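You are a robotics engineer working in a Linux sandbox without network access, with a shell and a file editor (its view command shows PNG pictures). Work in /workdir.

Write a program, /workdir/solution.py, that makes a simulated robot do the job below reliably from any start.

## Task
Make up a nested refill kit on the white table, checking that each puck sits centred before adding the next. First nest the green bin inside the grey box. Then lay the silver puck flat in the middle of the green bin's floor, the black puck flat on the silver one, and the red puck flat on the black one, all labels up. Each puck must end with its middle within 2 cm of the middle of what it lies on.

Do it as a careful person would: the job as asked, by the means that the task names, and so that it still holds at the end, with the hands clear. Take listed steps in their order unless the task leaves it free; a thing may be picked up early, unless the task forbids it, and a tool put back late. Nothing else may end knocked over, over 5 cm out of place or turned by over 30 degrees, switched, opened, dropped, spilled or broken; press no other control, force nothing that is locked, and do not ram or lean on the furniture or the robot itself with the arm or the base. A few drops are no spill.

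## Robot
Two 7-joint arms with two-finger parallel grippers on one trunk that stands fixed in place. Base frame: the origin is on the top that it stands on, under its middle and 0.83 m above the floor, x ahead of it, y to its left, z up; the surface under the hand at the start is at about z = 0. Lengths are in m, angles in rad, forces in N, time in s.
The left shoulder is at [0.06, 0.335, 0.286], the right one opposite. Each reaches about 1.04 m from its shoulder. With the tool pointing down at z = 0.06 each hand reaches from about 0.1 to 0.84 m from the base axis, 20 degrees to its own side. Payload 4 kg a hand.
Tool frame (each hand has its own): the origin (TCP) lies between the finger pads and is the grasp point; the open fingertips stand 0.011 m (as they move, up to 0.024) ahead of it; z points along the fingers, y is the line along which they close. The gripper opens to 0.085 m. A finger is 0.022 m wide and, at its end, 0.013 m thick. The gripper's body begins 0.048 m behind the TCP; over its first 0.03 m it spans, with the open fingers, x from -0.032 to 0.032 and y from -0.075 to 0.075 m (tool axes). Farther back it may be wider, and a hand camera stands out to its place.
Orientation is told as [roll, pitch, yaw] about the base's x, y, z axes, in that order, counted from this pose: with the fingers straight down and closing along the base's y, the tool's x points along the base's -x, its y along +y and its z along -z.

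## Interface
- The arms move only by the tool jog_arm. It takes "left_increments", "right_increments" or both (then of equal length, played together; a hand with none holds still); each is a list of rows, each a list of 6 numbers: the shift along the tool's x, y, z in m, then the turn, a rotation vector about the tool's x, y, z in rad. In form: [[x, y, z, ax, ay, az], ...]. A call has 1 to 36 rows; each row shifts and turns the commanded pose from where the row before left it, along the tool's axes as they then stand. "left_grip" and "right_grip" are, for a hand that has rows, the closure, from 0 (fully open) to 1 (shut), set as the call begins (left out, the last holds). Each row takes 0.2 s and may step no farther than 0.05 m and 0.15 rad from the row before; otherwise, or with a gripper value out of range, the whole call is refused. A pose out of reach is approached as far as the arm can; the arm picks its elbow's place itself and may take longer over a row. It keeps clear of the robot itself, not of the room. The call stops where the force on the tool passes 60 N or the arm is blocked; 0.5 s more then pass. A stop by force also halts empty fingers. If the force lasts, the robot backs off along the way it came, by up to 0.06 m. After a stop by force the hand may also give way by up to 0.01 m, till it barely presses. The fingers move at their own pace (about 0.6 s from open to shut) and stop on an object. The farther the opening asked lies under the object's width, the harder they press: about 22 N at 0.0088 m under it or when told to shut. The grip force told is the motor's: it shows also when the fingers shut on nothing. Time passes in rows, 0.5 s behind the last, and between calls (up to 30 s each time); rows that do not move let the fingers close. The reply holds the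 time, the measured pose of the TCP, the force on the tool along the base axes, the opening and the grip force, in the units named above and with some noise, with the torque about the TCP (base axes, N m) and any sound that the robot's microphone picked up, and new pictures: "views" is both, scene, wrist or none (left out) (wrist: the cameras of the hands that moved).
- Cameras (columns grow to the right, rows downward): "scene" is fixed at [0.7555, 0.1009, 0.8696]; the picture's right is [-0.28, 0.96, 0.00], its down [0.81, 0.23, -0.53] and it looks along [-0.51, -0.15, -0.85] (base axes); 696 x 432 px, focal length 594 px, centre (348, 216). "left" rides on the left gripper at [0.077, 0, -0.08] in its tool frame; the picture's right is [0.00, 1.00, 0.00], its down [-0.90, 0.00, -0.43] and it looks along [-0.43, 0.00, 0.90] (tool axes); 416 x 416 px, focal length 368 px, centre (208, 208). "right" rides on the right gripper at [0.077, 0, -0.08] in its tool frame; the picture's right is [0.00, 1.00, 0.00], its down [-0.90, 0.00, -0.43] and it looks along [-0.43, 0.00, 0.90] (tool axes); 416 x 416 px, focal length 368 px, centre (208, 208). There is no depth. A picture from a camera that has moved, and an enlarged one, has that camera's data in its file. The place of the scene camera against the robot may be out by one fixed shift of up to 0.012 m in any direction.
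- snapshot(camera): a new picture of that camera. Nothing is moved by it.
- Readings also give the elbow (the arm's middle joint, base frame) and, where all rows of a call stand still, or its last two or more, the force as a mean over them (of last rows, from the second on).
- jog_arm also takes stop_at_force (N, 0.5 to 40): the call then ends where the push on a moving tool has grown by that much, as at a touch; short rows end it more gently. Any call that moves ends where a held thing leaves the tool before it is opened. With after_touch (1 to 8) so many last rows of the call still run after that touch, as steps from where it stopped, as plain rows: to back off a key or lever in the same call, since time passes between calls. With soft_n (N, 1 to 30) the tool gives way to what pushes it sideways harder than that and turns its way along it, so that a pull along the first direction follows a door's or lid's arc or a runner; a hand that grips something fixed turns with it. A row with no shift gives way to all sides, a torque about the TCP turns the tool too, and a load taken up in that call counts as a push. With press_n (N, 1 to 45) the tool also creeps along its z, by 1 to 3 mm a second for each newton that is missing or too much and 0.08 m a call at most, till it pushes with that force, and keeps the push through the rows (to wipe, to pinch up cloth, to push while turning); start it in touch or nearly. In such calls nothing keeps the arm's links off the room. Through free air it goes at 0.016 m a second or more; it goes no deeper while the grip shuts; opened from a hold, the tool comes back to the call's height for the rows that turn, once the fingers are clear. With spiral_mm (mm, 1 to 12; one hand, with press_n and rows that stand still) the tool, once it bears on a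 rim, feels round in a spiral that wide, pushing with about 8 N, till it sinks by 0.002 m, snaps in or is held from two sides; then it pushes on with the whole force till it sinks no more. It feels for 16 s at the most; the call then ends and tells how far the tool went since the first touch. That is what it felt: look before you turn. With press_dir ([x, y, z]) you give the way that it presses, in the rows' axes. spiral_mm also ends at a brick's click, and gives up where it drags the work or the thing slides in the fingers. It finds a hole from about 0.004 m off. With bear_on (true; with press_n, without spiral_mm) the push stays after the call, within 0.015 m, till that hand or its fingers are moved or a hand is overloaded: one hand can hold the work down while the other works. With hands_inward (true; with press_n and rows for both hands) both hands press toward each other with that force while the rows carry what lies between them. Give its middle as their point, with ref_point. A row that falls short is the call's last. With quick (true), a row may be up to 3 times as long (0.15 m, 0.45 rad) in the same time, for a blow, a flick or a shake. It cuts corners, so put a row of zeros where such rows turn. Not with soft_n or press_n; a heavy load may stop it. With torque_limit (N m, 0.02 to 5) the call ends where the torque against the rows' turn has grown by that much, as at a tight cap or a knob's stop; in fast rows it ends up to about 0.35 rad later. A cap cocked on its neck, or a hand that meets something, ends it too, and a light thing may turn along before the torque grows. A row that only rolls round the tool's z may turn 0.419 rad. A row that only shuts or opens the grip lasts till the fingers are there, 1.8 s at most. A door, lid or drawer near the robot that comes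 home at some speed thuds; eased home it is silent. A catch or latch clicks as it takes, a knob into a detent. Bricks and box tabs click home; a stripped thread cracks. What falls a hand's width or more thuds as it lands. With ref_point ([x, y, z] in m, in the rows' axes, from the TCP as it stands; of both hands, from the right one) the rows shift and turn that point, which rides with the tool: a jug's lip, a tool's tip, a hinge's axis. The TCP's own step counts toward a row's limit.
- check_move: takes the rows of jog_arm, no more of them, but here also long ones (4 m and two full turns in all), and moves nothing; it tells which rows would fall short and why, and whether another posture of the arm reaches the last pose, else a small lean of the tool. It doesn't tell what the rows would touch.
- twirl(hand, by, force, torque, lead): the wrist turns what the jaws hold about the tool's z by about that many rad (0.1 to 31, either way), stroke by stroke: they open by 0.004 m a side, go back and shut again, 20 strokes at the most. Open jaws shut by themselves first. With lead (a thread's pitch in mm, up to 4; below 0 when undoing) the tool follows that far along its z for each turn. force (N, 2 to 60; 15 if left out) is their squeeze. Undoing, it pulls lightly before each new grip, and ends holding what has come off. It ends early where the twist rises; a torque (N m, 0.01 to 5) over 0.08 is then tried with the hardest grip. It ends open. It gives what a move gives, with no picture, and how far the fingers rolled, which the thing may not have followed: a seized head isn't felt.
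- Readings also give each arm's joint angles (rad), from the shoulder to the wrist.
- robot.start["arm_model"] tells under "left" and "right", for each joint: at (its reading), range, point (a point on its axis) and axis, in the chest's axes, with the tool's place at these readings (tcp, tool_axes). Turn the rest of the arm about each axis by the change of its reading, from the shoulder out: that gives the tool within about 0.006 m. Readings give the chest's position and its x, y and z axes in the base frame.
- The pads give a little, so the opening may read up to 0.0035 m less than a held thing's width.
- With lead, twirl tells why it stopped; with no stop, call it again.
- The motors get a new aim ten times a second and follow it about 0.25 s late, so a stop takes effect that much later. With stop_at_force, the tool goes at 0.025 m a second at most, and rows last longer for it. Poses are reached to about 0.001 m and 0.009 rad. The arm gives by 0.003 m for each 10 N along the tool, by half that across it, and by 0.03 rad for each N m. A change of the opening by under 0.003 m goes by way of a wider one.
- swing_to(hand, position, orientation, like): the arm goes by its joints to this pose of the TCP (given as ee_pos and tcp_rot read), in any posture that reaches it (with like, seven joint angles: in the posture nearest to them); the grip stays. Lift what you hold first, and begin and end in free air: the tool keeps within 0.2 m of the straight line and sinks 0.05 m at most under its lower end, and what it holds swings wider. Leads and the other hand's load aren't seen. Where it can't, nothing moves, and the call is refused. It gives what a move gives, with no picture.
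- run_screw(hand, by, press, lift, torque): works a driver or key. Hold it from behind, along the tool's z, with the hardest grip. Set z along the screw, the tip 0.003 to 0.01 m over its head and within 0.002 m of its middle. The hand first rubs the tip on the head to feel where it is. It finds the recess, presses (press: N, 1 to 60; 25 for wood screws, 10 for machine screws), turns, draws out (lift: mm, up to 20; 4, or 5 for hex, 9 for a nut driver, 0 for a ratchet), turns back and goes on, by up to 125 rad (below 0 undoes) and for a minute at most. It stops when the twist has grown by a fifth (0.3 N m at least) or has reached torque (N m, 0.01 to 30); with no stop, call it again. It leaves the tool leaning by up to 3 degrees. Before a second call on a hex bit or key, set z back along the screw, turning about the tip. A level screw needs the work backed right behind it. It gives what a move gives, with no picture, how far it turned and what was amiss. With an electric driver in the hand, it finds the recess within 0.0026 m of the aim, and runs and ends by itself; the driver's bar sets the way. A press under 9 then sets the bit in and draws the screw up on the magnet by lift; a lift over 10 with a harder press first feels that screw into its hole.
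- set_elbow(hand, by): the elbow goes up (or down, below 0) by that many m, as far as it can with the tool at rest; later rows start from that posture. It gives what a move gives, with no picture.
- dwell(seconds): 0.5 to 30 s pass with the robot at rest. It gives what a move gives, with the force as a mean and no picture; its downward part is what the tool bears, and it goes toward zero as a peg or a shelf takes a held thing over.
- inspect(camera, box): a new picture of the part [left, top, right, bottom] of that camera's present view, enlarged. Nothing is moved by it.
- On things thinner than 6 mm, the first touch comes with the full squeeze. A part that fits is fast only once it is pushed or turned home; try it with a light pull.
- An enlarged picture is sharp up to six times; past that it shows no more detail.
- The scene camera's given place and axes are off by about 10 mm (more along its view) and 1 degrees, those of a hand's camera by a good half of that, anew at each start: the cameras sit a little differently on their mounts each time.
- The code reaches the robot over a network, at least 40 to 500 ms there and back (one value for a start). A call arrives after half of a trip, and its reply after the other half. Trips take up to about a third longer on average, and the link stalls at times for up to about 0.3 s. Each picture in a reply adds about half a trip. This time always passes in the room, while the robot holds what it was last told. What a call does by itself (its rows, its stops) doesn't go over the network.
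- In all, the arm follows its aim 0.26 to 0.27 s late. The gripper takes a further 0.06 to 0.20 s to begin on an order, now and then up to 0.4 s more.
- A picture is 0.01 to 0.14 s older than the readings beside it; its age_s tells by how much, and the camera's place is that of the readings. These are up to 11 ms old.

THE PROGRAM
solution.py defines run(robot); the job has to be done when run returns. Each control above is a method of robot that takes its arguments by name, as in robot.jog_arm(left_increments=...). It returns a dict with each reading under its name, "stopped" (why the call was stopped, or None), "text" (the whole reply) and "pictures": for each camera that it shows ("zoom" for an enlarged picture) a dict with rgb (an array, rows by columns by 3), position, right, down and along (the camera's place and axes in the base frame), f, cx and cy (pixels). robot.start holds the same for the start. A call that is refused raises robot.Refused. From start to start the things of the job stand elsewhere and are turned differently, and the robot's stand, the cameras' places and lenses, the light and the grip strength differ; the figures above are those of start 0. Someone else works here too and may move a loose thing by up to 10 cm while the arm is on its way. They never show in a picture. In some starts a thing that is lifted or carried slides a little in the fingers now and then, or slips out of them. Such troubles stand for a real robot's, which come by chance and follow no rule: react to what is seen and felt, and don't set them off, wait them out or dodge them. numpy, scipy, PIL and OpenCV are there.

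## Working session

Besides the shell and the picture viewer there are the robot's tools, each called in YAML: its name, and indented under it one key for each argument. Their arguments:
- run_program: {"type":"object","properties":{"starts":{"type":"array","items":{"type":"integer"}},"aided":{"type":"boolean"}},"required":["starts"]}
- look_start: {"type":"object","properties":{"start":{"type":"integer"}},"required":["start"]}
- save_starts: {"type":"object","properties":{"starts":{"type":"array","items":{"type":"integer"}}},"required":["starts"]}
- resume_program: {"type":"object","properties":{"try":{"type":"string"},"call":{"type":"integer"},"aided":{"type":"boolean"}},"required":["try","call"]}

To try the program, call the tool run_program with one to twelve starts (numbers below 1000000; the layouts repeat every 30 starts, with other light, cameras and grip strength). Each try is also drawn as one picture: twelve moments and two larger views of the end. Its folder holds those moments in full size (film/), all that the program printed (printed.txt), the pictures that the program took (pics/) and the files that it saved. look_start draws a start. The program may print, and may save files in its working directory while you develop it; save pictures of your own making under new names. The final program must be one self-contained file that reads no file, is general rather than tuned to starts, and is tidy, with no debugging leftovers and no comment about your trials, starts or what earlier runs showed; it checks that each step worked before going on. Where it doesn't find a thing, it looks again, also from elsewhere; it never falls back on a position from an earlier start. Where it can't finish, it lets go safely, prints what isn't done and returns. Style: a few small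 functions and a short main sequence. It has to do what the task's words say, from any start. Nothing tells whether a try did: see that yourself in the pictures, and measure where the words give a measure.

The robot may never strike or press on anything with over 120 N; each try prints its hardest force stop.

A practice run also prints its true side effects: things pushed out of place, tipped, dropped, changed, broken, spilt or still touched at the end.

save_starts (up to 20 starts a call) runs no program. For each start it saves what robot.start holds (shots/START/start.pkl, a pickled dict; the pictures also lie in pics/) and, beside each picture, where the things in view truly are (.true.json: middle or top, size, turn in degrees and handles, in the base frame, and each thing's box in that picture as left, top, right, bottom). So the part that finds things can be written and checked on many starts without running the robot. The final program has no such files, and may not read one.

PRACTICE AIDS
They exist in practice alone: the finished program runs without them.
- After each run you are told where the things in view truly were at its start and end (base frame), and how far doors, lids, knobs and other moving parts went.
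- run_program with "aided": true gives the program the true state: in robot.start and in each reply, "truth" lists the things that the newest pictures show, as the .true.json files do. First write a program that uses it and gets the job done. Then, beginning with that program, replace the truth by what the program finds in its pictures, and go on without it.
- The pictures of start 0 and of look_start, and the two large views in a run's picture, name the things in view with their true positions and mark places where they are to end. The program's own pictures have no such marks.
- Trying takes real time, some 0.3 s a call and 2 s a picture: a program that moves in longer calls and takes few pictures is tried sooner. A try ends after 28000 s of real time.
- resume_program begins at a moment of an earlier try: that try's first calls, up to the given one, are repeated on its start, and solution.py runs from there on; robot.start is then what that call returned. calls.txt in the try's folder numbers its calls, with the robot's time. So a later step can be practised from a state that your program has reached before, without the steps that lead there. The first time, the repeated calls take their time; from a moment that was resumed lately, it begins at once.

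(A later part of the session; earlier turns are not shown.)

```bash
cd /workdir; cat src/d_truth.py src/e_job.py
```

```text
import pickle
class Eyes:
    def __init__(self, cell):
        self.cell = cell; self.n = 0
        t = [x for x in cell.robot.start['truth'] if x['name'] == 'puck']
        self.take(cell.robot.start['truth'], None)
    def take(self, truth, held):
        th = self.cell.things; seen = set(); out = {}
        pk = [x for x in truth if x['name'] == 'puck']
        if len(pk) == 3: names = PUCKS
        else:
            from itertools import permutations, combinations
            names = min(combinations(PUCKS, len(pk)), key=lambda c: sum(min(0.15, np.linalg.norm(th[n][:3, 3] - p['centre'])) if n != held else 0.03 for n, p in zip(c, pk)))
        for n, p in zip(names, pk): out[n] = pose(*p['centre'][:2], p['foot_top_z'][0] + PUCK_H / 2); out[n + '_tilt'] = p['tilt']
        for x in truth:
            if x['name'] == 'parts bin': out['bin'] = pose(*x['centre'][:2], x['foot_top_z'][0], np.radians(x['yaw'])); out['bin_tilt'] = x['tilt']
            if x['name'] == 'parts box': out['box'] = pose(*x['centre'][:2], 0, np.radians(x['yaw']))
            if x['name'] == 'spare box': out['box'] = pose(*x['top'][:2], 0, np.radians(x['yaw']))
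            if x['name'] == 'ring binder': out['binder'] = pose(*x['centre'][:2], 0, np.radians(x['yaw'] + 90))
        for n, f in out.items():
            if '_' in n: continue
            if n != held:
                if n in th and gap(th[n], f) > 0.004: print('MOVED', n, np.round(th[n][:3, 3], 3), np.round(f[:3, 3], 3), round(np.degrees(heading(th[n]))), round(np.degrees(heading(f))), 'tilt', out.get(n + '_tilt'))
                th[n] = f; seen.add(n)
        return seen, out
    def look(self, arm, held=None):
        name = arm.name if arm else 'scene'
        r = self.cell.robot.snapshot(camera=name)
        seen, out = self.take(r['truth'], held)
        if held and held in out: print('held', held, np.round((np.linalg.inv(arm.at) @ out[held])[:3, 3], 4), 'tilt', out[held + '_tilt'])
        pickle.dump(dict(cam=name, pic=r['pictures'][name], truth=r['truth'], known=dict(self.cell.things), out=out, held=held, arms=[(a.at, a.joints, a.width) for a in self.cell.arms]), open(f'v{self.n:03d}.pkl', 'wb')); self.n += 1
        return seen


# ---------------------------------------------------------------- planning

Task = namedtuple("Task", "starts grasps costs goals")  # equal poses of the thing, tool poses in it, where it may go
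Plan = namedtuple("Plan", "arm pick grasp width cost")

TURNS = np.radians(np.arange(0, 360, 12))
HOVER = {"bin": 0.21, "puck": 0.15}
RELEASE = {"bin": 0.022, "puck": 0.045}


def kind(name):
    return "puck" if name in PUCKS else name


def puck_grasps(pitches):
    """Tool poses on a flat puck, leaning about the closing line, the fingertips just off the ground."""
    pitches = np.radians(pitches)
    lean = np.abs(pitches)
    pinch = 0.003 + 0.002 * np.sin(lean)
    into = (PUCK_H / 2 + pinch - 0.0035 - 0.011 * np.sin(lean)) / np.cos(lean)
    return pose(z=pinch, pitch=pitches) @ pose(z=tip_reach(2 * PUCK_R) - np.maximum(into, 0.002)) @ DOWN, 1.5 * lean ** 2


def bin_grasps():
    """Tool poses on the bin's back wall and side walls."""
    walls = [(0.059, 0, np.pi / 2, 0.024, 0.0), (0.004, 0.0498, 0, 0.015, 0.4), (0.004, -0.0498, 0, 0.015, 0.4)]
    grasps, costs = [], []
    for (x, y, yaw, depth, cost), flip, pitch in product(walls, (0, np.pi), np.radians(np.arange(-32, 33, 8))):
        grasps.append(pose(x, y, BIN_H - 0.008, yaw + flip, pitch) @ pose(z=tip_reach(0.008) + 0.008 - depth) @ DOWN)
        costs.append(cost + 1.5 * pitch ** 2)
    return np.array(grasps), np.array(costs)


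class Cell:
    """The robot and what it knows of the table."""

    def __init__(self, robot):
        self.robot = robot
        self.arms = [Arm(robot, "left"), Arm(robot, "right")]
        self.things = {}

    def other(self, arm):
        return self.arms[arm is self.arms[0]]

    def solids(self, arm, without=None):
        """All that this arm has to keep off, with the other arm at rest."""
        other = self.other(arm)
        tool, points, _ = other.forward(other.inverse(lookout_pose(other)[None])[0])
        chain = [other.base[:3, 3], *points[0, [1, 3, 5]], tool[0, :3, 3]]
        found = MAST + [rod(a, b, pad) for a, b, pad in zip(chain, chain[1:], (0.07, 0.08, 0.08, 0.11))]
        return found + [solid for name, frame in self.things.items() if name != without for solid in solids_of(name, frame)]


def lookout_pose(arm, toward=None):
    """High and close to the shoulder, the camera looking out toward a pose; without one, the arm's resting pose."""
    if toward is None:
        bearing = 1.2 if arm.side > 0 else 0.1
    else:
        x, y = (toward - arm.base)[:2, 3]
        bearing = np.clip(np.arctan2(y, x) - 0.25 * arm.side, *((-1.9, 1.9) if arm.side > 0 else (-0.5, 1.9)))
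    return arm.base @ pose(yaw=bearing) @ pose(0.17, 0, HIGH + 0.03, 0.4 * arm.side) @ DOWN


def landing_costs(cell, arm, name, tools):
    return column_cost(arm, tools, RELEASE[kind(name)], cell.solids(arm, name), HOVER[kind(name)])


def best_plan(cell, name, task, arms):
    """The cheapest way for one of the arms to take the thing and set it on one of the goals, or None."""
    best = None
    picks = task.starts[:, None] @ task.grasps
    for arm in arms:
        puts, put_cost = landing_costs(cell, arm, name, (task.goals[:, None] @ task.grasps).reshape(-1, 4, 4))
        puts, put_cost = puts.reshape(len(task.goals), -1, 7), put_cost.reshape(len(task.goals), -1)
        for width, narrow in ((0.066, 0), (0.052, 0.4)) if name in PUCKS else ((0.04, 0),):
            tools = raised(picks.reshape(-1, 4, 4), 0)
            takes, take_cost = column_cost(arm, tools, width, cell.solids(arm, name), HOVER[kind(name)])
            take_cost += 0.08 * np.abs(takes - arm.joints).max(1)
            takes, take_cost = takes.reshape(len(picks), -1, 7), take_cost.reshape(len(picks), -1)
            total = take_cost[:, None] + put_cost + task.costs + narrow + 0.08 * np.abs(takes[:, None] - puts).max(-1)
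            start, _, grasp = np.unravel_index(total.argmin(), total.shape)
            if total.min() < (best.cost if best else np.inf):
                best = Plan(arm, picks[start, grasp], task.grasps[grasp], width, total.min())
    return best


def goals_on(cell, name, base):
    """The poses in which the thing lies as asked on its base."""
    under = cell.things[base]
    if name == "bin":
        return under @ grid(0, 0, BOX_FLOOR, (np.pi / 2, -np.pi / 2), 0)
    if base == "bin":
        return under @ grid(-STACK_SHIFT, 0, BIN_FLOOR + PUCK_H / 2, TURNS, 0)
    return raised(grid(*under[:3, 3], heading(cell.things["bin"]) + TURNS, 0), PUCK_H)


def free_spots(cell, name):
    """A few bare places near the thing, within easy reach of the arm that serves the box."""
    spots = grid(np.arange(0.12, 0.55, 0.03), np.arange(-0.45, 0.75, 0.03), 0.0, 0, 0)
    server = min(cell.arms, key=lambda arm: abs(gap(arm.base, cell.things["box"]) - 0.42))
    room = np.min([distance(solid, spots[:, :3, 3] + (0, 0, 0.01)) for solid in cell.solids(server, name)], 0)
    good = (room > 0.09) & (np.abs(gap(spots, server.base) - 0.45) < 0.16) & (gap(spots, cell.things["box"]) > 0.15)
    spots = spots[good]
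    return spots[np.argsort(gap(spots, cell.things[name]))[:6]]


def direct_task(cell, name, base):
    frame = cell.things[name]
    if name == "bin":
        return Task(frame[None], *bin_grasps(), goals_on(cell, name, base))
    return Task(grid(*frame[:3, 3], TURNS, 0), *puck_grasps(np.arange(-32, 33, 8)), goals_on(cell, name, base))


def aside_task(cell, name, spots):
    task = direct_task(cell, name, "box" if name == "bin" else "bin")
    goals = spots[:, None] @ grid(0, 0, 0 if name == "bin" else PUCK_H / 2, np.arange(8) * np.pi / 4, 0)
    return task._replace(goals=goals.reshape(-1, 4, 4))


# ---------------------------------------------------------------- actions

def travel(cell, arm, goal, lowest, name=None, grasp=None):
    balls = hand_balls(arm.width)
    if name:
        balls = np.r_[balls, load_balls(name, grasp)]
    path = route(arm, goal, balls, cell.solids(arm, name), lowest)
    if path is None:
        raise Trouble(f"no clear way for the {arm.name} hand")
    arm.jog(path)


def withdraw(cell, arm, toward=None):
    """Bring the hand to its lookout."""
    goal = lookout_pose(arm, toward)
    if arm.aim[2, 3] < HIGH - 0.01:
        back = arm.base @ pose(yaw=np.arctan2(*(arm.aim - arm.base)[1::-1, 3]))
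        near = back @ pose(np.clip(gap(arm.aim, arm.base), 0.2, 0.42), 0, HIGH)
        near[:3, :3] = (pose(yaw=np.arctan2(arm.aim[1, 1], arm.aim[0, 1]) - np.pi / 2) @ DOWN)[:3, :3]
        travel(cell, arm, near, HOVER["puck"])
    if np.abs(step(arm.aim, goal)).max() > 0.01:
        arm.swing(goal)


def pick(cell, name, make_task):
    """Hover over the thing, look again, take it and lift it."""
    hover, plan, arms = HOVER[kind(name)], None, cell.arms
    for _ in range(4):
        plan = best_plan(cell, name, make_task(), arms)
        if plan is None:
            return None
        arm, above = plan.arm, raised(plan.pick, hover - plan.pick[2, 3])
        if len(arms) == 1 and gap(above, arm.aim) < 0.02 and np.abs(step(above, arm.aim)[3:]).max() < 0.3:
            break
        withdraw(cell, cell.other(arm))
        travel(cell, arm, above, hover if len(arms) == 1 else 0.3)
        arms = [arm]
        if name not in cell.eyes.look(arm):
            raise Trouble(f"the {name} is not where it was")
    else:
        raise Trouble(f"could not line up on the {name}")
    print('plan', name, arm.name, 'cost %.2f' % plan.cost, 'w', plan.width, 'pitch %.0f' % np.degrees(np.arcsin(plan.pick[2, 0])), np.round(np.linalg.inv(plan.grasp)[:3,3],3), arm.joints)
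    arm.jog(line(arm.aim, raised(plan.pick, 0.07)), plan.width)
    if arm.move(plan.pick, touch=4):
        raise Trouble(f"the fingers met something on the way to the {name}")
    arm.grip(0)
    print('gripped', arm.width, np.round(step(arm.at, plan.pick), 4))
    arm.move(above, stride=0.02)
    print('lifted', arm.width)
    return plan


def set_down(cell, name, plan, goals, base):
    arm, hover = plan.arm, HOVER[kind(name)]
    for tries in range(4):
        tools = goals() @ plan.grasp
        joints, cost = landing_costs(cell, arm, name, tools)
        cost += 0.08 * np.abs(joints - arm.joints).max(1)
        if not np.isfinite(cost.min()):
            raise Trouble("no way to set it down")
        tool = tools[cost.argmin()]
        above = raised(tool, hover - tool[2, 3])
        if tries and gap(above, arm.aim) < 0.02 and np.abs(step(above, arm.aim)[3:]).max() < 0.3:
            break
        travel(cell, arm, above, hover, name, plan.grasp)
        cell.eyes.look(arm, name)
    arm.move(raised(tool, 0.075))
    touched = arm.move(raised(tool, -0.006), touch=4)
    print('touch', touched, np.round(step(tool, arm.at), 4), arm.width, arm.joints)
    arm.grip(RELEASE[kind(name)])
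    arm.move(above)
    cell.things[name] = tool @ np.linalg.inv(plan.grasp)
    cell.eyes.look(arm)


def run(robot):
    cell = Cell(robot)
    for arm in cell.arms:
        arm.move(raised(arm.aim, HIGH + 0.01 - arm.aim[2, 3]))
    for arm in cell.arms:
        withdraw(cell, arm)
    cell.eyes.look(None)
    for arm, name in ((0, "bin"), (0, "box"), (1, "black"), (1, "silver"), (1, "red")):
        arm = cell.arms[arm] if gap(cell.arms[arm].base, cell.things[name]) < 0.6 else cell.arms[0]
        withdraw(cell, cell.other(arm))
        withdraw(cell, arm, cell.things[name])
        cell.eyes.look(arm)
    for name, base in zip(("bin", *PUCKS), ("box", "bin", *PUCKS)):
        for attempt in range(4):
            try:
                plan = pick(cell, name, lambda: direct_task(cell, name, base))
                if plan:
                    set_down(cell, name, plan, lambda: goals_on(cell, name, base), base)
                    withdraw(cell, plan.arm, cell.things["box"])
                    break
                task = lambda: aside_task(cell, name, free_spots(cell, name))
                goals = task().goals
                print('ASIDE')
                plan = pick(cell, name, task)
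                if not plan:
                    print('NO PLAN'); return
                set_down(cell, name, plan, lambda: goals, None)
                withdraw(cell, plan.arm, cell.things[name])
            except Trouble as trouble:
                print('TROUBLE', trouble)
                cell.robot.dwell(seconds=1.0)
                for arm in cell.arms:
                    if arm.aim[2, 3] < HIGH - 0.02:
                        cell.eyes.look(arm)
                        arm.grip(0.05)
                        arm.move(raised(arm.aim, max(0.01, 0.2 - arm.aim[2, 3])))
                        withdraw(cell, arm, cell.things[name])
                        cell.eyes.look(arm)
                cell.eyes.look(None)
```

```bash
cd /workdir; cat > dev/lay.py <<'E'
import json,glob,pickle,numpy as np
for n in range(30):
    f=glob.glob(f'shots/{n}/**/*scene*.true.json',recursive=True)[0]
    t=json.load(open(f))
    t=t if isinstance(t,list) else t.get('things',t)
    s=f'{n:2d} '
    for x in t:
        p=x.get('centre',x.get('top'))
        if x['name']=='puck': s+='p(%.2f,%.2f) '%tuple(p[:2])
        elif x['name'] in('parts bin','spare box','parts box','ring binder'): s+='%s(%.2f,%.2f,%d) '%(x['name'].split()[1][:4],p[0],p[1],x['yaw'])
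    print(s)
print(json.dumps(t)[:3000])
E
python dev/lay.py; cat dev/mont.py; cat dev/t_plan.py; cat runs/007_start0/printed.txt | head -60
```

```text
 0 bin(0.31,0.27,-94) p(0.54,-0.11) p(0.13,-0.15) p(0.31,-0.39) bind(0.50,0.45,-90) box(0.21,0.04,-111) 
 1 bin(0.29,0.32,31) box(0.21,-0.00,163) p(0.38,-0.24) p(-0.00,-0.11) p(0.31,-0.26) bind(0.55,0.40,-90) box(0.21,-0.00,163) 
 2 bin(0.30,0.42,-178) box(0.22,-0.11,80) p(0.44,-0.07) p(0.15,0.02) p(0.30,-0.27) bind(0.55,0.50,-90) box(0.22,-0.11,80) 
 3 bin(0.38,0.38,-6) box(0.27,0.13,-72) p(0.26,-0.02) p(0.12,-0.04) p(0.15,-0.20) bind(0.55,0.50,-90) box(0.27,0.13,-72) 
 4 bin(0.31,0.28,59) box(0.18,0.09,-99) p(0.34,-0.13) p(0.12,-0.06) p(0.29,-0.30) bind(0.50,0.45,-90) box(0.18,0.09,-99) 
 5 bin(0.23,0.39,-74) box(0.22,-0.01,-84) p(0.38,-0.06) p(0.07,-0.11) p(0.20,-0.23) bind(0.55,0.40,-90) box(0.22,-0.01,-84) 
 6 bin(0.24,0.28,116) box(0.28,0.01,-4) p(0.45,-0.11) p(0.12,-0.07) p(0.41,-0.20) bind(0.55,0.45,-90) box(0.28,0.01,-4) 
 7 bin(0.25,0.13,114) box(0.33,-0.07,-92) p(0.33,-0.27) p(0.10,-0.04) p(0.27,-0.29) box(0.33,-0.07,-92) 
 8 bin(0.19,0.31,-93) box(0.22,0.02,-23) p(0.21,-0.24) p(0.09,-0.17) p(0.19,-0.31) box(0.22,0.02,-23) bind(0.55,0.50,-90) 
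 9 bin(0.26,0.29,9) box(0.34,0.11,-78) p(0.43,-0.15) p(0.13,-0.03) p(0.20,-0.34) bind(0.55,0.40,-90) box(0.34,0.11,-78) 
10 bin(0.10,0.18,-18) box(0.38,-0.01,-9) p(0.59,-0.12) p(0.14,0.02) p(0.37,-0.40) bind(0.55,0.40,-90) box(0.38,-0.01,-9) 
11 bin(0.28,0.71,3) box(0.23,0.52,-72) p(0.49,0.32) p(0.03,0.45) p(0.04,0.22) box(0.23,0.52,-72) 
12 bin(0.22,0.44,-115) box(0.27,0.03,-9) p(0.35,-0.20) p(0.10,-0.07) p(0.21,-0.39) bind(0.50,0.40,-90) box(0.27,0.03,-9) 
13 bin(0.22,0.33,30) box(0.33,-0.00,-158) p(0.29,-0.18) p(0.11,-0.09) p(0.21,-0.20) bind(0.55,0.50,-90) box(0.33,-0.00,-158) 
14 bin(0.24,0.41,-164) box(0.38,0.19,50) p(0.42,0.01) p(0.09,0.07) p(0.30,-0.12) bind(0.55,0.50,-90) box(0.38,0.19,50) 
15 bin(0.33,0.33,-26) box(0.17,0.10,177) p(0.41,-0.09) p(0.26,-0.13) p(0.29,-0.36) bind(0.55,0.50,-90) 
16 bin(0.31,0.24,-30) box(0.14,0.15,0) p(0.42,-0.09) p(0.14,-0.00) p(0.18,-0.28) bind(0.55,0.40,-90) 
17 bin(0.25,0.35,-76) box(0.25,-0.10,166) p(0.38,-0.01) p(0.11,-0.04) p(0.25,-0.37) box(0.25,-0.10,166) bind(0.50,0.50,-90) 
18 bin(0.28,0.43,-35) box(0.32,0.09,-76) p(0.40,-0.08) p(0.11,0.00) p(0.36,-0.39) bind(0.55,0.40,-90) box(0.32,0.09,-76) 
19 bin(0.25,0.39,115) box(0.28,0.10,-131) p(0.33,-0.26) p(0.20,-0.07) p(0.30,-0.32) bind(0.55,0.45,-90) box(0.28,0.10,-131) 
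20 bin(0.19,0.28,75) box(0.38,0.07,-93) p(0.35,-0.13) p(0.18,-0.16) p(0.29,-0.47) bind(0.55,0.40,-90) box(0.38,0.07,-93) 
21 bin(0.29,0.27,171) box(0.17,-0.00,-92) p(0.44,-0.09) p(0.34,0.07) p(0.37,-0.20) bind(0.55,0.45,-90) 
22 bin(0.28,0.31,26) box(0.29,0.01,-79) p(0.42,-0.17) p(0.17,-0.11) p(0.34,-0.21) bind(0.55,0.45,-90) box(0.29,0.01,-79) 
23 bin(0.30,0.34,0) box(0.17,0.07,-153) p(0.40,-0.21) p(0.29,-0.39) p(0.39,-0.42) bind(0.55,0.40,-90) box(0.17,0.07,-153) 
24 bin(0.18,0.72,-29) box(0.20,0.48,-88) p(0.43,0.47) p(0.18,0.28) p(0.28,0.17) box(0.20,0.48,-88) 
25 bin(0.21,0.30,-7) box(0.35,0.03,175) p(0.44,-0.16) p(0.20,-0.07) p(0.35,-0.22) bind(0.55,0.50,-90) box(0.35,0.03,175) 
26 bin(0.27,0.33,82) box(0.20,0.11,-92) p(0.26,-0.04) p(0.05,0.09) p(0.20,-0.17) bind(0.50,0.50,-90) box(0.20,0.11,-92) 
27 bin(0.36,0.28,-96) box(0.20,0.04,13) p(0.53,-0.24) p(0.12,-0.24) p(0.26,-0.30) box(0.20,0.04,13) bind(0.55,0.45,-90) 
28 bin(0.17,0.57,72) box(0.23,0.31,169) p(0.39,0.00) p(0.26,0.14) p(0.32,-0.24) 
29 bin(0.31,0.49,-65) box(0.31,0.22,-166) p(0.44,-0.12) p(0.03,-0.09) p(0.31,-0.42) bind(0.55,0.45,-90) box(0.31,0.22,-166) 
[{"name": "parts bin", "centre": [0.306, 0.491, 0.036], "size": [0.13, 0.103, 0.072], "yaw": -65.0, "tilt": 0, "foot_top_z": [0.0, 0.072], "box": [537, 146, 599, 207]}, {"name": "spare box", "top": [0.31, 0.216, 0.004], "size": [0.126, 0.186], "yaw": -166.0}, {"name": "puck", "centre": [0.443, -0.119, 0.01], "size": [0.038, 0.038, 0.019], "yaw": 164.0, "tilt": 0, "foot_top_z": [0.0, 0.019], "box": [402, 335, 424, 359]}, {"name": "puck", "centre": [0.032, -0.087, 0.01], "size": [0.038, 0.038, 0.019], "yaw": -95.0, "tilt": 0, "foot_top_z": [0.0, 0.019], "box": [298, 204, 315, 220]}, {"name": "puck", "centre": [0.306, -0.416, 0.01], "size": [0.038, 0.038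, 0.019], "yaw": -86.0, "tilt": 0, "foot_top_z": [0.0, 0.019], "box": [216, 364, 240, 389]}, {"name": "ring binder", "centre": [0.55, 0.45, 0.159], "size": [0.078, 0.285, 0.318], "yaw": -90.0, "tilt": 0, "foot_top_z": [0.0, 0.318], "box": [579, 90, 696, 299]}, {"name": "cross screwdriver", "centre": [0.51, -0.137, 0.015], "size": [0.204, 0.034, 0.031], "yaw": -84.0, "tilt": 0, "foot_top_z": [0.0, 0.031], "handles": [[0.504, -0.081, 0.015]], "box": [387, 338, 475, 419]}, {"name": "parts box", "centre": [0.31, 0.216, 0.03], "size": [0.14, 0.2, 0.06], "yaw": -166.0, "tilt": 0, "foot_top_z": [0.0, 0.06], "box": [440, 179, 542, 270]}, {"name": "clipboard", "centre": [0.61, 0.213, 0.009], "size": [0.2, 0.28, 0.018], "yaw": 0.0, "tilt": 0, "foot_top_z": [0.0, 0.018], "box": [506, 258, 696, 413]}]
import sys,numpy as np
from PIL import Image, ImageDraw
def mont(files,out,cols=3,size=460):
    rows=(len(files)+cols-1)//cols
    M=Image.new('RGB',(cols*size,rows*size))
    for i,f in enumerate(files):
        im=Image.open(f).convert('RGB') if isinstance(f,str) else Image.fromarray(f)
        k=size/max(im.size); im=im.resize((int(im.size[0]*k),int(im.size[1]*k)),Image.LANCZOS)
        if isinstance(f,str): ImageDraw.Draw(im).text((3,3),f.split('/')[-1],fill=(255,0,255))
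        M.paste(im,((i%cols)*size,(i//cols)*size))
    M.save(out)
if __name__=='__main__':
    mont(sys.argv[4:],sys.argv[1],int(sys.argv[2]),int(sys.argv[3]))
import sys,pickle,json,time,types
exec(''.join(open('/workdir/src/'+f).read() for f in ('a_base.py','b_arm.py','c_clear.py')))
r=types.SimpleNamespace(start=pickle.load(open('/workdir/shots/4/start.pkl','rb')))
for n in ('left','right'):
    a=Arm(r,n)
    for rad,z,psi in ((0.17,0.45,0.4),(0.2,0.43,0.4),(0.2,0.40,0.4),(0.17,0.41,0.4),(0.22,0.41,0.4)):
        T=a.base@pose(yaw=0.3*a.side)@pose(rad,0,z,psi*a.side)@DOWN
        q,room=a.inverse(T[None]); print(n,rad,z,np.round(q,2),room)
t=time.time(); T=grid(0.3,0.1,0.03,np.arange(36)*0.1745,np.linspace(-.6,.6,9))@DOWN
q,c=column_cost(a,T,0.06,MAST,0.15); print(time.time()-t,np.isfinite(c).mean())
print([tip_reach(w) for w in (0.085,0.038,0.003)])
plan bin right cost 0.49 w 0.04 pitch 0 [0.    0.059 0.072] [ 0.967  0.794 -0.398  1.042  0.286  1.36   1.751]
gripped 0.0 [ 0.0005  0.0003  0.0014 -0.005  -0.002  -0.0032]
lifted 0.0
held bin [0.3121 0.0999 0.2105] tilt 0
touch False [-0.0006 -0.0003  0.0043 -0.002  -0.003  -0.0023] 0.0 [ 1.323  0.56  -0.005  1.988  0.007  0.595 -0.127]
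MOVED bin [0.211 0.036 0.004] [0.36  0.312 0.   ] 159 -87 tilt 0
TROUBLE no clear way for the left hand
TROUBLE no clear way for the left hand
TROUBLE no clear way for the left hand
TROUBLE no clear way for the left hand
plan black left cost 1.37 w 0.066 pitch -8 [0.    0.    0.018] [ 0.995  0.766 -0.895  1.585  0.775  1.18   1.038]
gripped 0.0377 [ 0.0005 -0.0001  0.0016 -0.0001 -0.0006 -0.0006]
lifted 0.0377
TROUBLE no clear way for the left hand
MOVED black [ 0.129 -0.155  0.128] [ 0.129 -0.167  0.01 ] 0 0 tilt 0
plan black left cost 1.33 w 0.066 pitch -8 [0.    0.    0.018] [1.534 0.545 0.059 1.67  0.099 0.838 2.224]
gripped 0.0379 [ 0.0002 -0.0002  0.0003 -0.0022  0.0004 -0.0017]
lifted 0.0379
TROUBLE no clear way for the left hand
plan black left cost 1.33 w 0.066 pitch -8 [0.    0.    0.018] [1.585 0.55  0.126 1.663 0.051 0.843 2.253]
gripped 0.0381 [-0.0007 -0.0005 -0.0015  0.0005 -0.0036  0.0033]
lifted 0.0381
TROUBLE no clear way for the left hand
MOVED black [ 0.129 -0.164  0.134] [ 0.09  -0.169  0.01 ] 0 0 tilt 0
plan black left cost 1.33 w 0.066 pitch -8 [0.    0.    0.018] [1.604 0.539 0.052 1.688 0.091 0.813 2.365]
gripped 0.0376 [ 0.001  -0.0014  0.0001  0.0005  0.0014  0.0037]
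lifted 0.0376
TROUBLE no clear way for the left hand
plan red right cost 1.71 w 0.066 pitch -24 [0.002 0.    0.02 ] [-0.096  0.41  -0.089  2.032  0.229  1.101  0.284]
gripped 0.0379 [-0.0009  0.0016  0.0021 -0.0003 -0.0019  0.0038]
lifted 0.0379
held red [0.     0.0001 0.0224] tilt 0
touch True [-0.0016 -0.0012 -0.0009  0.0015 -0.0001 -0.0012] 0.0379 [ 0.984  0.63  -0.443  2.347  0.29   0.654 -0.468]
```

View /workdir/dev/sheet0.png

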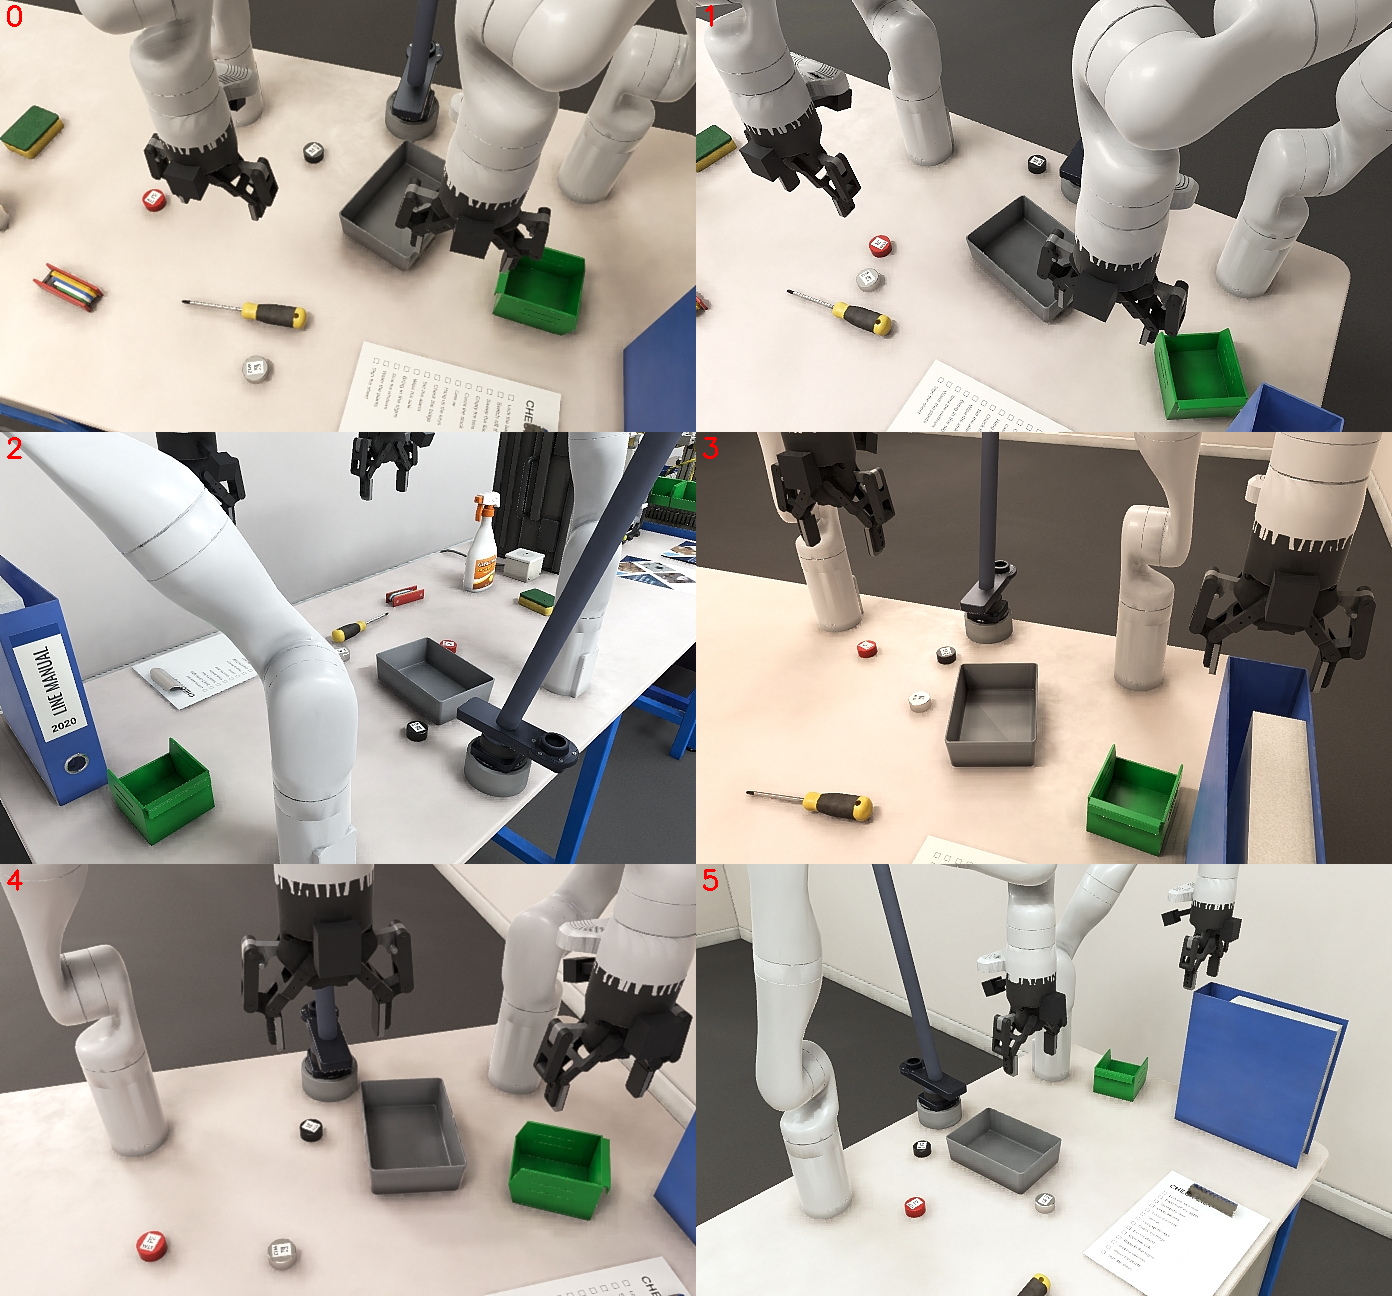

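```bash
cd /workdir; cat runs/007_start0/calls.txt | head -40; python - <<'E'
import pickle
s=pickle.load(open('shots/4/start.pkl','rb'))
print({k:(v if k not in('pictures','text','arm_model') else '...') for k,v in s.items()})
print(s['arm_model']['left'])
print({k:v for k,v in s['pictures']['left'].items() if k!='rgb'})
E
ls shots/4 shots/4/*; cat dev/kin0.py | head -50
```

```text
1 1.6 s jog_arm
2 3.7 s jog_arm
3 8.2 s swing_to
4 11.3 s swing_to
5 11.8 s snapshot
6 17.5 s swing_to
7 17.9 s snapshot
8 21.3 s swing_to
9 21.8 s snapshot
10 29.7 s swing_to
11 34.2 s swing_to
12 34.6 s snapshot
13 37.8 s swing_to
14 38.1 s snapshot
15 41.2 s swing_to
16 41.6 s snapshot
17 50.8 s jog_arm
18 52.9 s jog_arm
19 53.4 s snapshot
20 55.9 s jog_arm
21 59.7 s jog_arm
22 61.2 s jog_arm
23 63.5 s jog_arm
24 71.3 s jog_arm
25 71.7 s snapshot
26 73.4 s jog_arm
27 77.6 s jog_arm
28 79.1 s jog_arm
29 81.2 s jog_arm
30 81.6 s snapshot
31 84.7 s jog_arm
32 94.0 s swing_to
33 101.0 s swing_to
34 102.9 s dwell
35 103.2 s snapshot
36 107.9 s dwell
37 108.3 s snapshot
38 114.2 s dwell
39 114.6 s snapshot
40 119.2 s dwell
{'stopped': None, 'text': '...', 't': 0.0, 'left_ee_pos': [0.4107, 0.2066, 0.2854], 'left_tcp_rot': [0.0, 0.0, 0.0], 'left_contact_force': [-0.2, 0.4, 0.3], 'left_wrist_torque': [0.0, 0.02, 0.01], 'left_width': 0.0852, 'left_grip_force': 0.1, 'left_joint angles': [-0.555, 0.438, -1.271, 1.703, 0.431, 1.323, 2.344], 'left_elbow': [0.2021, 0.4284, 0.667], 'right_ee_pos': [0.3699, -0.0665, 0.3812], 'right_tcp_rot': [0.0, -0.002, 0.0], 'right_contact_force': [0.0, 0.1, -0.2], 'right_wrist_torque': [-0.01, 0.0, 0.03], 'right_width': 0.0849, 'right_grip_force': 0.0, 'right_joint angles': [0.29, 0.269, -0.569, 1.353, 0.143, 1.562, 2.3], 'right_elbow': [0.1644, -0.3055, 0.6952], 'chest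 position': [0.0001, -0.0001, 0.2858], 'chest axes': [[1.0, -0.0002, 0.0], [0.0002, 1.0, 0.0], [0.0, 0.0, 1.0]], 'pictures': '...', 'arm_model': '...'}
{'at': [-0.55484, 0.43825, -1.2699, 1.70362, 0.43127, 1.32383, 2.34398], 'range': [[-3.05433, 3.05433], [-2.19911, 2.19911], [-3.05433, 3.05433], [0.03491, 2.53073], [-3.05433, 3.05433], [-2.04204, 2.04204], [-3.05433, 3.05433]], 'point': [[0.06, 0.33, -0.1283], [0.0572, 0.3346, 0.0], [0.1297, 0.387, 0.1905], [0.2019, 0.4295, 0.3836], [0.3393, 0.2803, 0.3352], [0.4109, 0.2067, 0.3093], [0.4108, 0.2066, 0.1419]], 'axis': [[0.0, 0.0, -1.0], [-0.5268, 0.85, 0.0], [0.3607, 0.2236, 0.9055], [0.579, 0.7075, -0.4053], [0.677, -0.6941, -0.2446], [0.7159, 0.6982, 0.0], [0.0, 0.0, -1.0]], 'slides': [False, False, False, False, False, False, False], 'tcp': [0.4108, 0.2066, -0.0002], 'tool_axes': [[-1.0, 0.0002, 0.0], [0.0002, 1.0, 0.0], [0.0, 0.0, -1.0]]}
{'position': array([0.334 , 0.2064, 0.3652]), 'right': array([-4.0e-04,  1.0e+00,  2.1e-03]), 'down': array([ 9.027e-01, -6.000e-04,  4.303e-01]), 'along': array([ 0.4303,  0.002 , -0.9027]), 'f': 367.9, 'cx': 208.0, 'cy': 208.0, 'age_s': 0.078}
shots/4/start.pkl

shots/4:
pics
start.pkl

shots/4/pics:
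000_left.json
000_left.png
000_left.true.json
000_right.json
000_right.png
000_right.true.json
000_scene.json
000_scene.png
000_scene.true.json
class Kin:
    def __init__(s,start,h):
        m=start['arm_model'][h]; c=np.array(start['chest position'])
        s.at=np.array(m['at']); s.pt=np.array(m['point'])+c; s.ax=np.array(m['axis']); s.ax/=np.linalg.norm(s.ax,axis=1)[:,None]
        s.tcp=np.array(m['tcp'])+c; s.R=np.array(m['tool_axes']).T; s.rng=np.array(m['range'])
    def fk(s,q):
        R=np.eye(3); t=np.zeros(3); P=[];A=[]
        for i in range(7):
            P.append(R@s.pt[i]+t); A.append(R@s.ax[i])
            Ri=Rot.from_rotvec(s.ax[i]*(q[i]-s.at[i])).as_matrix()
            t=t+R@(s.pt[i]-Ri@s.pt[i]); R=R@Ri
        return R@s.tcp+t,R@s.R,np.array(P),np.array(A)
    def ik(s,p,R,q3=0):
        w=p-0.31*R[:,2]-s.pt[0]
        q=np.array([np.arctan2(w[1],w[0])*s.ax[0][2],0.4,q3,1.7,0,1.1,0.])
        for it in range(60):
            a,Ra,P,A=s.fk(q)
            e=np.r_[p-a,Rot.from_matrix(R@Ra.T).as_rotvec()]
            if it==0:
                q[6]+=e[3:]@A[6]; continue
            J=np.vstack([np.cross(A,a-P).T,A.T]); J[:,2]=0
            dq=J.T@np.linalg.solve(J@J.T+1e-4*np.eye(6),e); q+=dq/max(1,np.abs(dq).max()/0.4)
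            if np.abs(e).max()<1e-5: break
        return (q+np.pi)%(2*np.pi)-np.pi,np.abs(e).max()
def swing(b,h,p,R,q3=0):
    q,e=Kin(b.r.start,h).ik(np.array(p),R,q3)
    t=b.last['t']
    b.last=b.r.swing_to(hand=h,position=list(map(float,p)),orientation=Rot.from_matrix(R@R0).as_euler('xyz').tolist(),like=q.tolist())
    print('swing',h,np.round(q,2),round(e,5),'->',b.last[h+'_joint angles'],b.last[h+'_ee_pos'],'dt',round(b.last['t']-t,1),b.last['stopped'])
```

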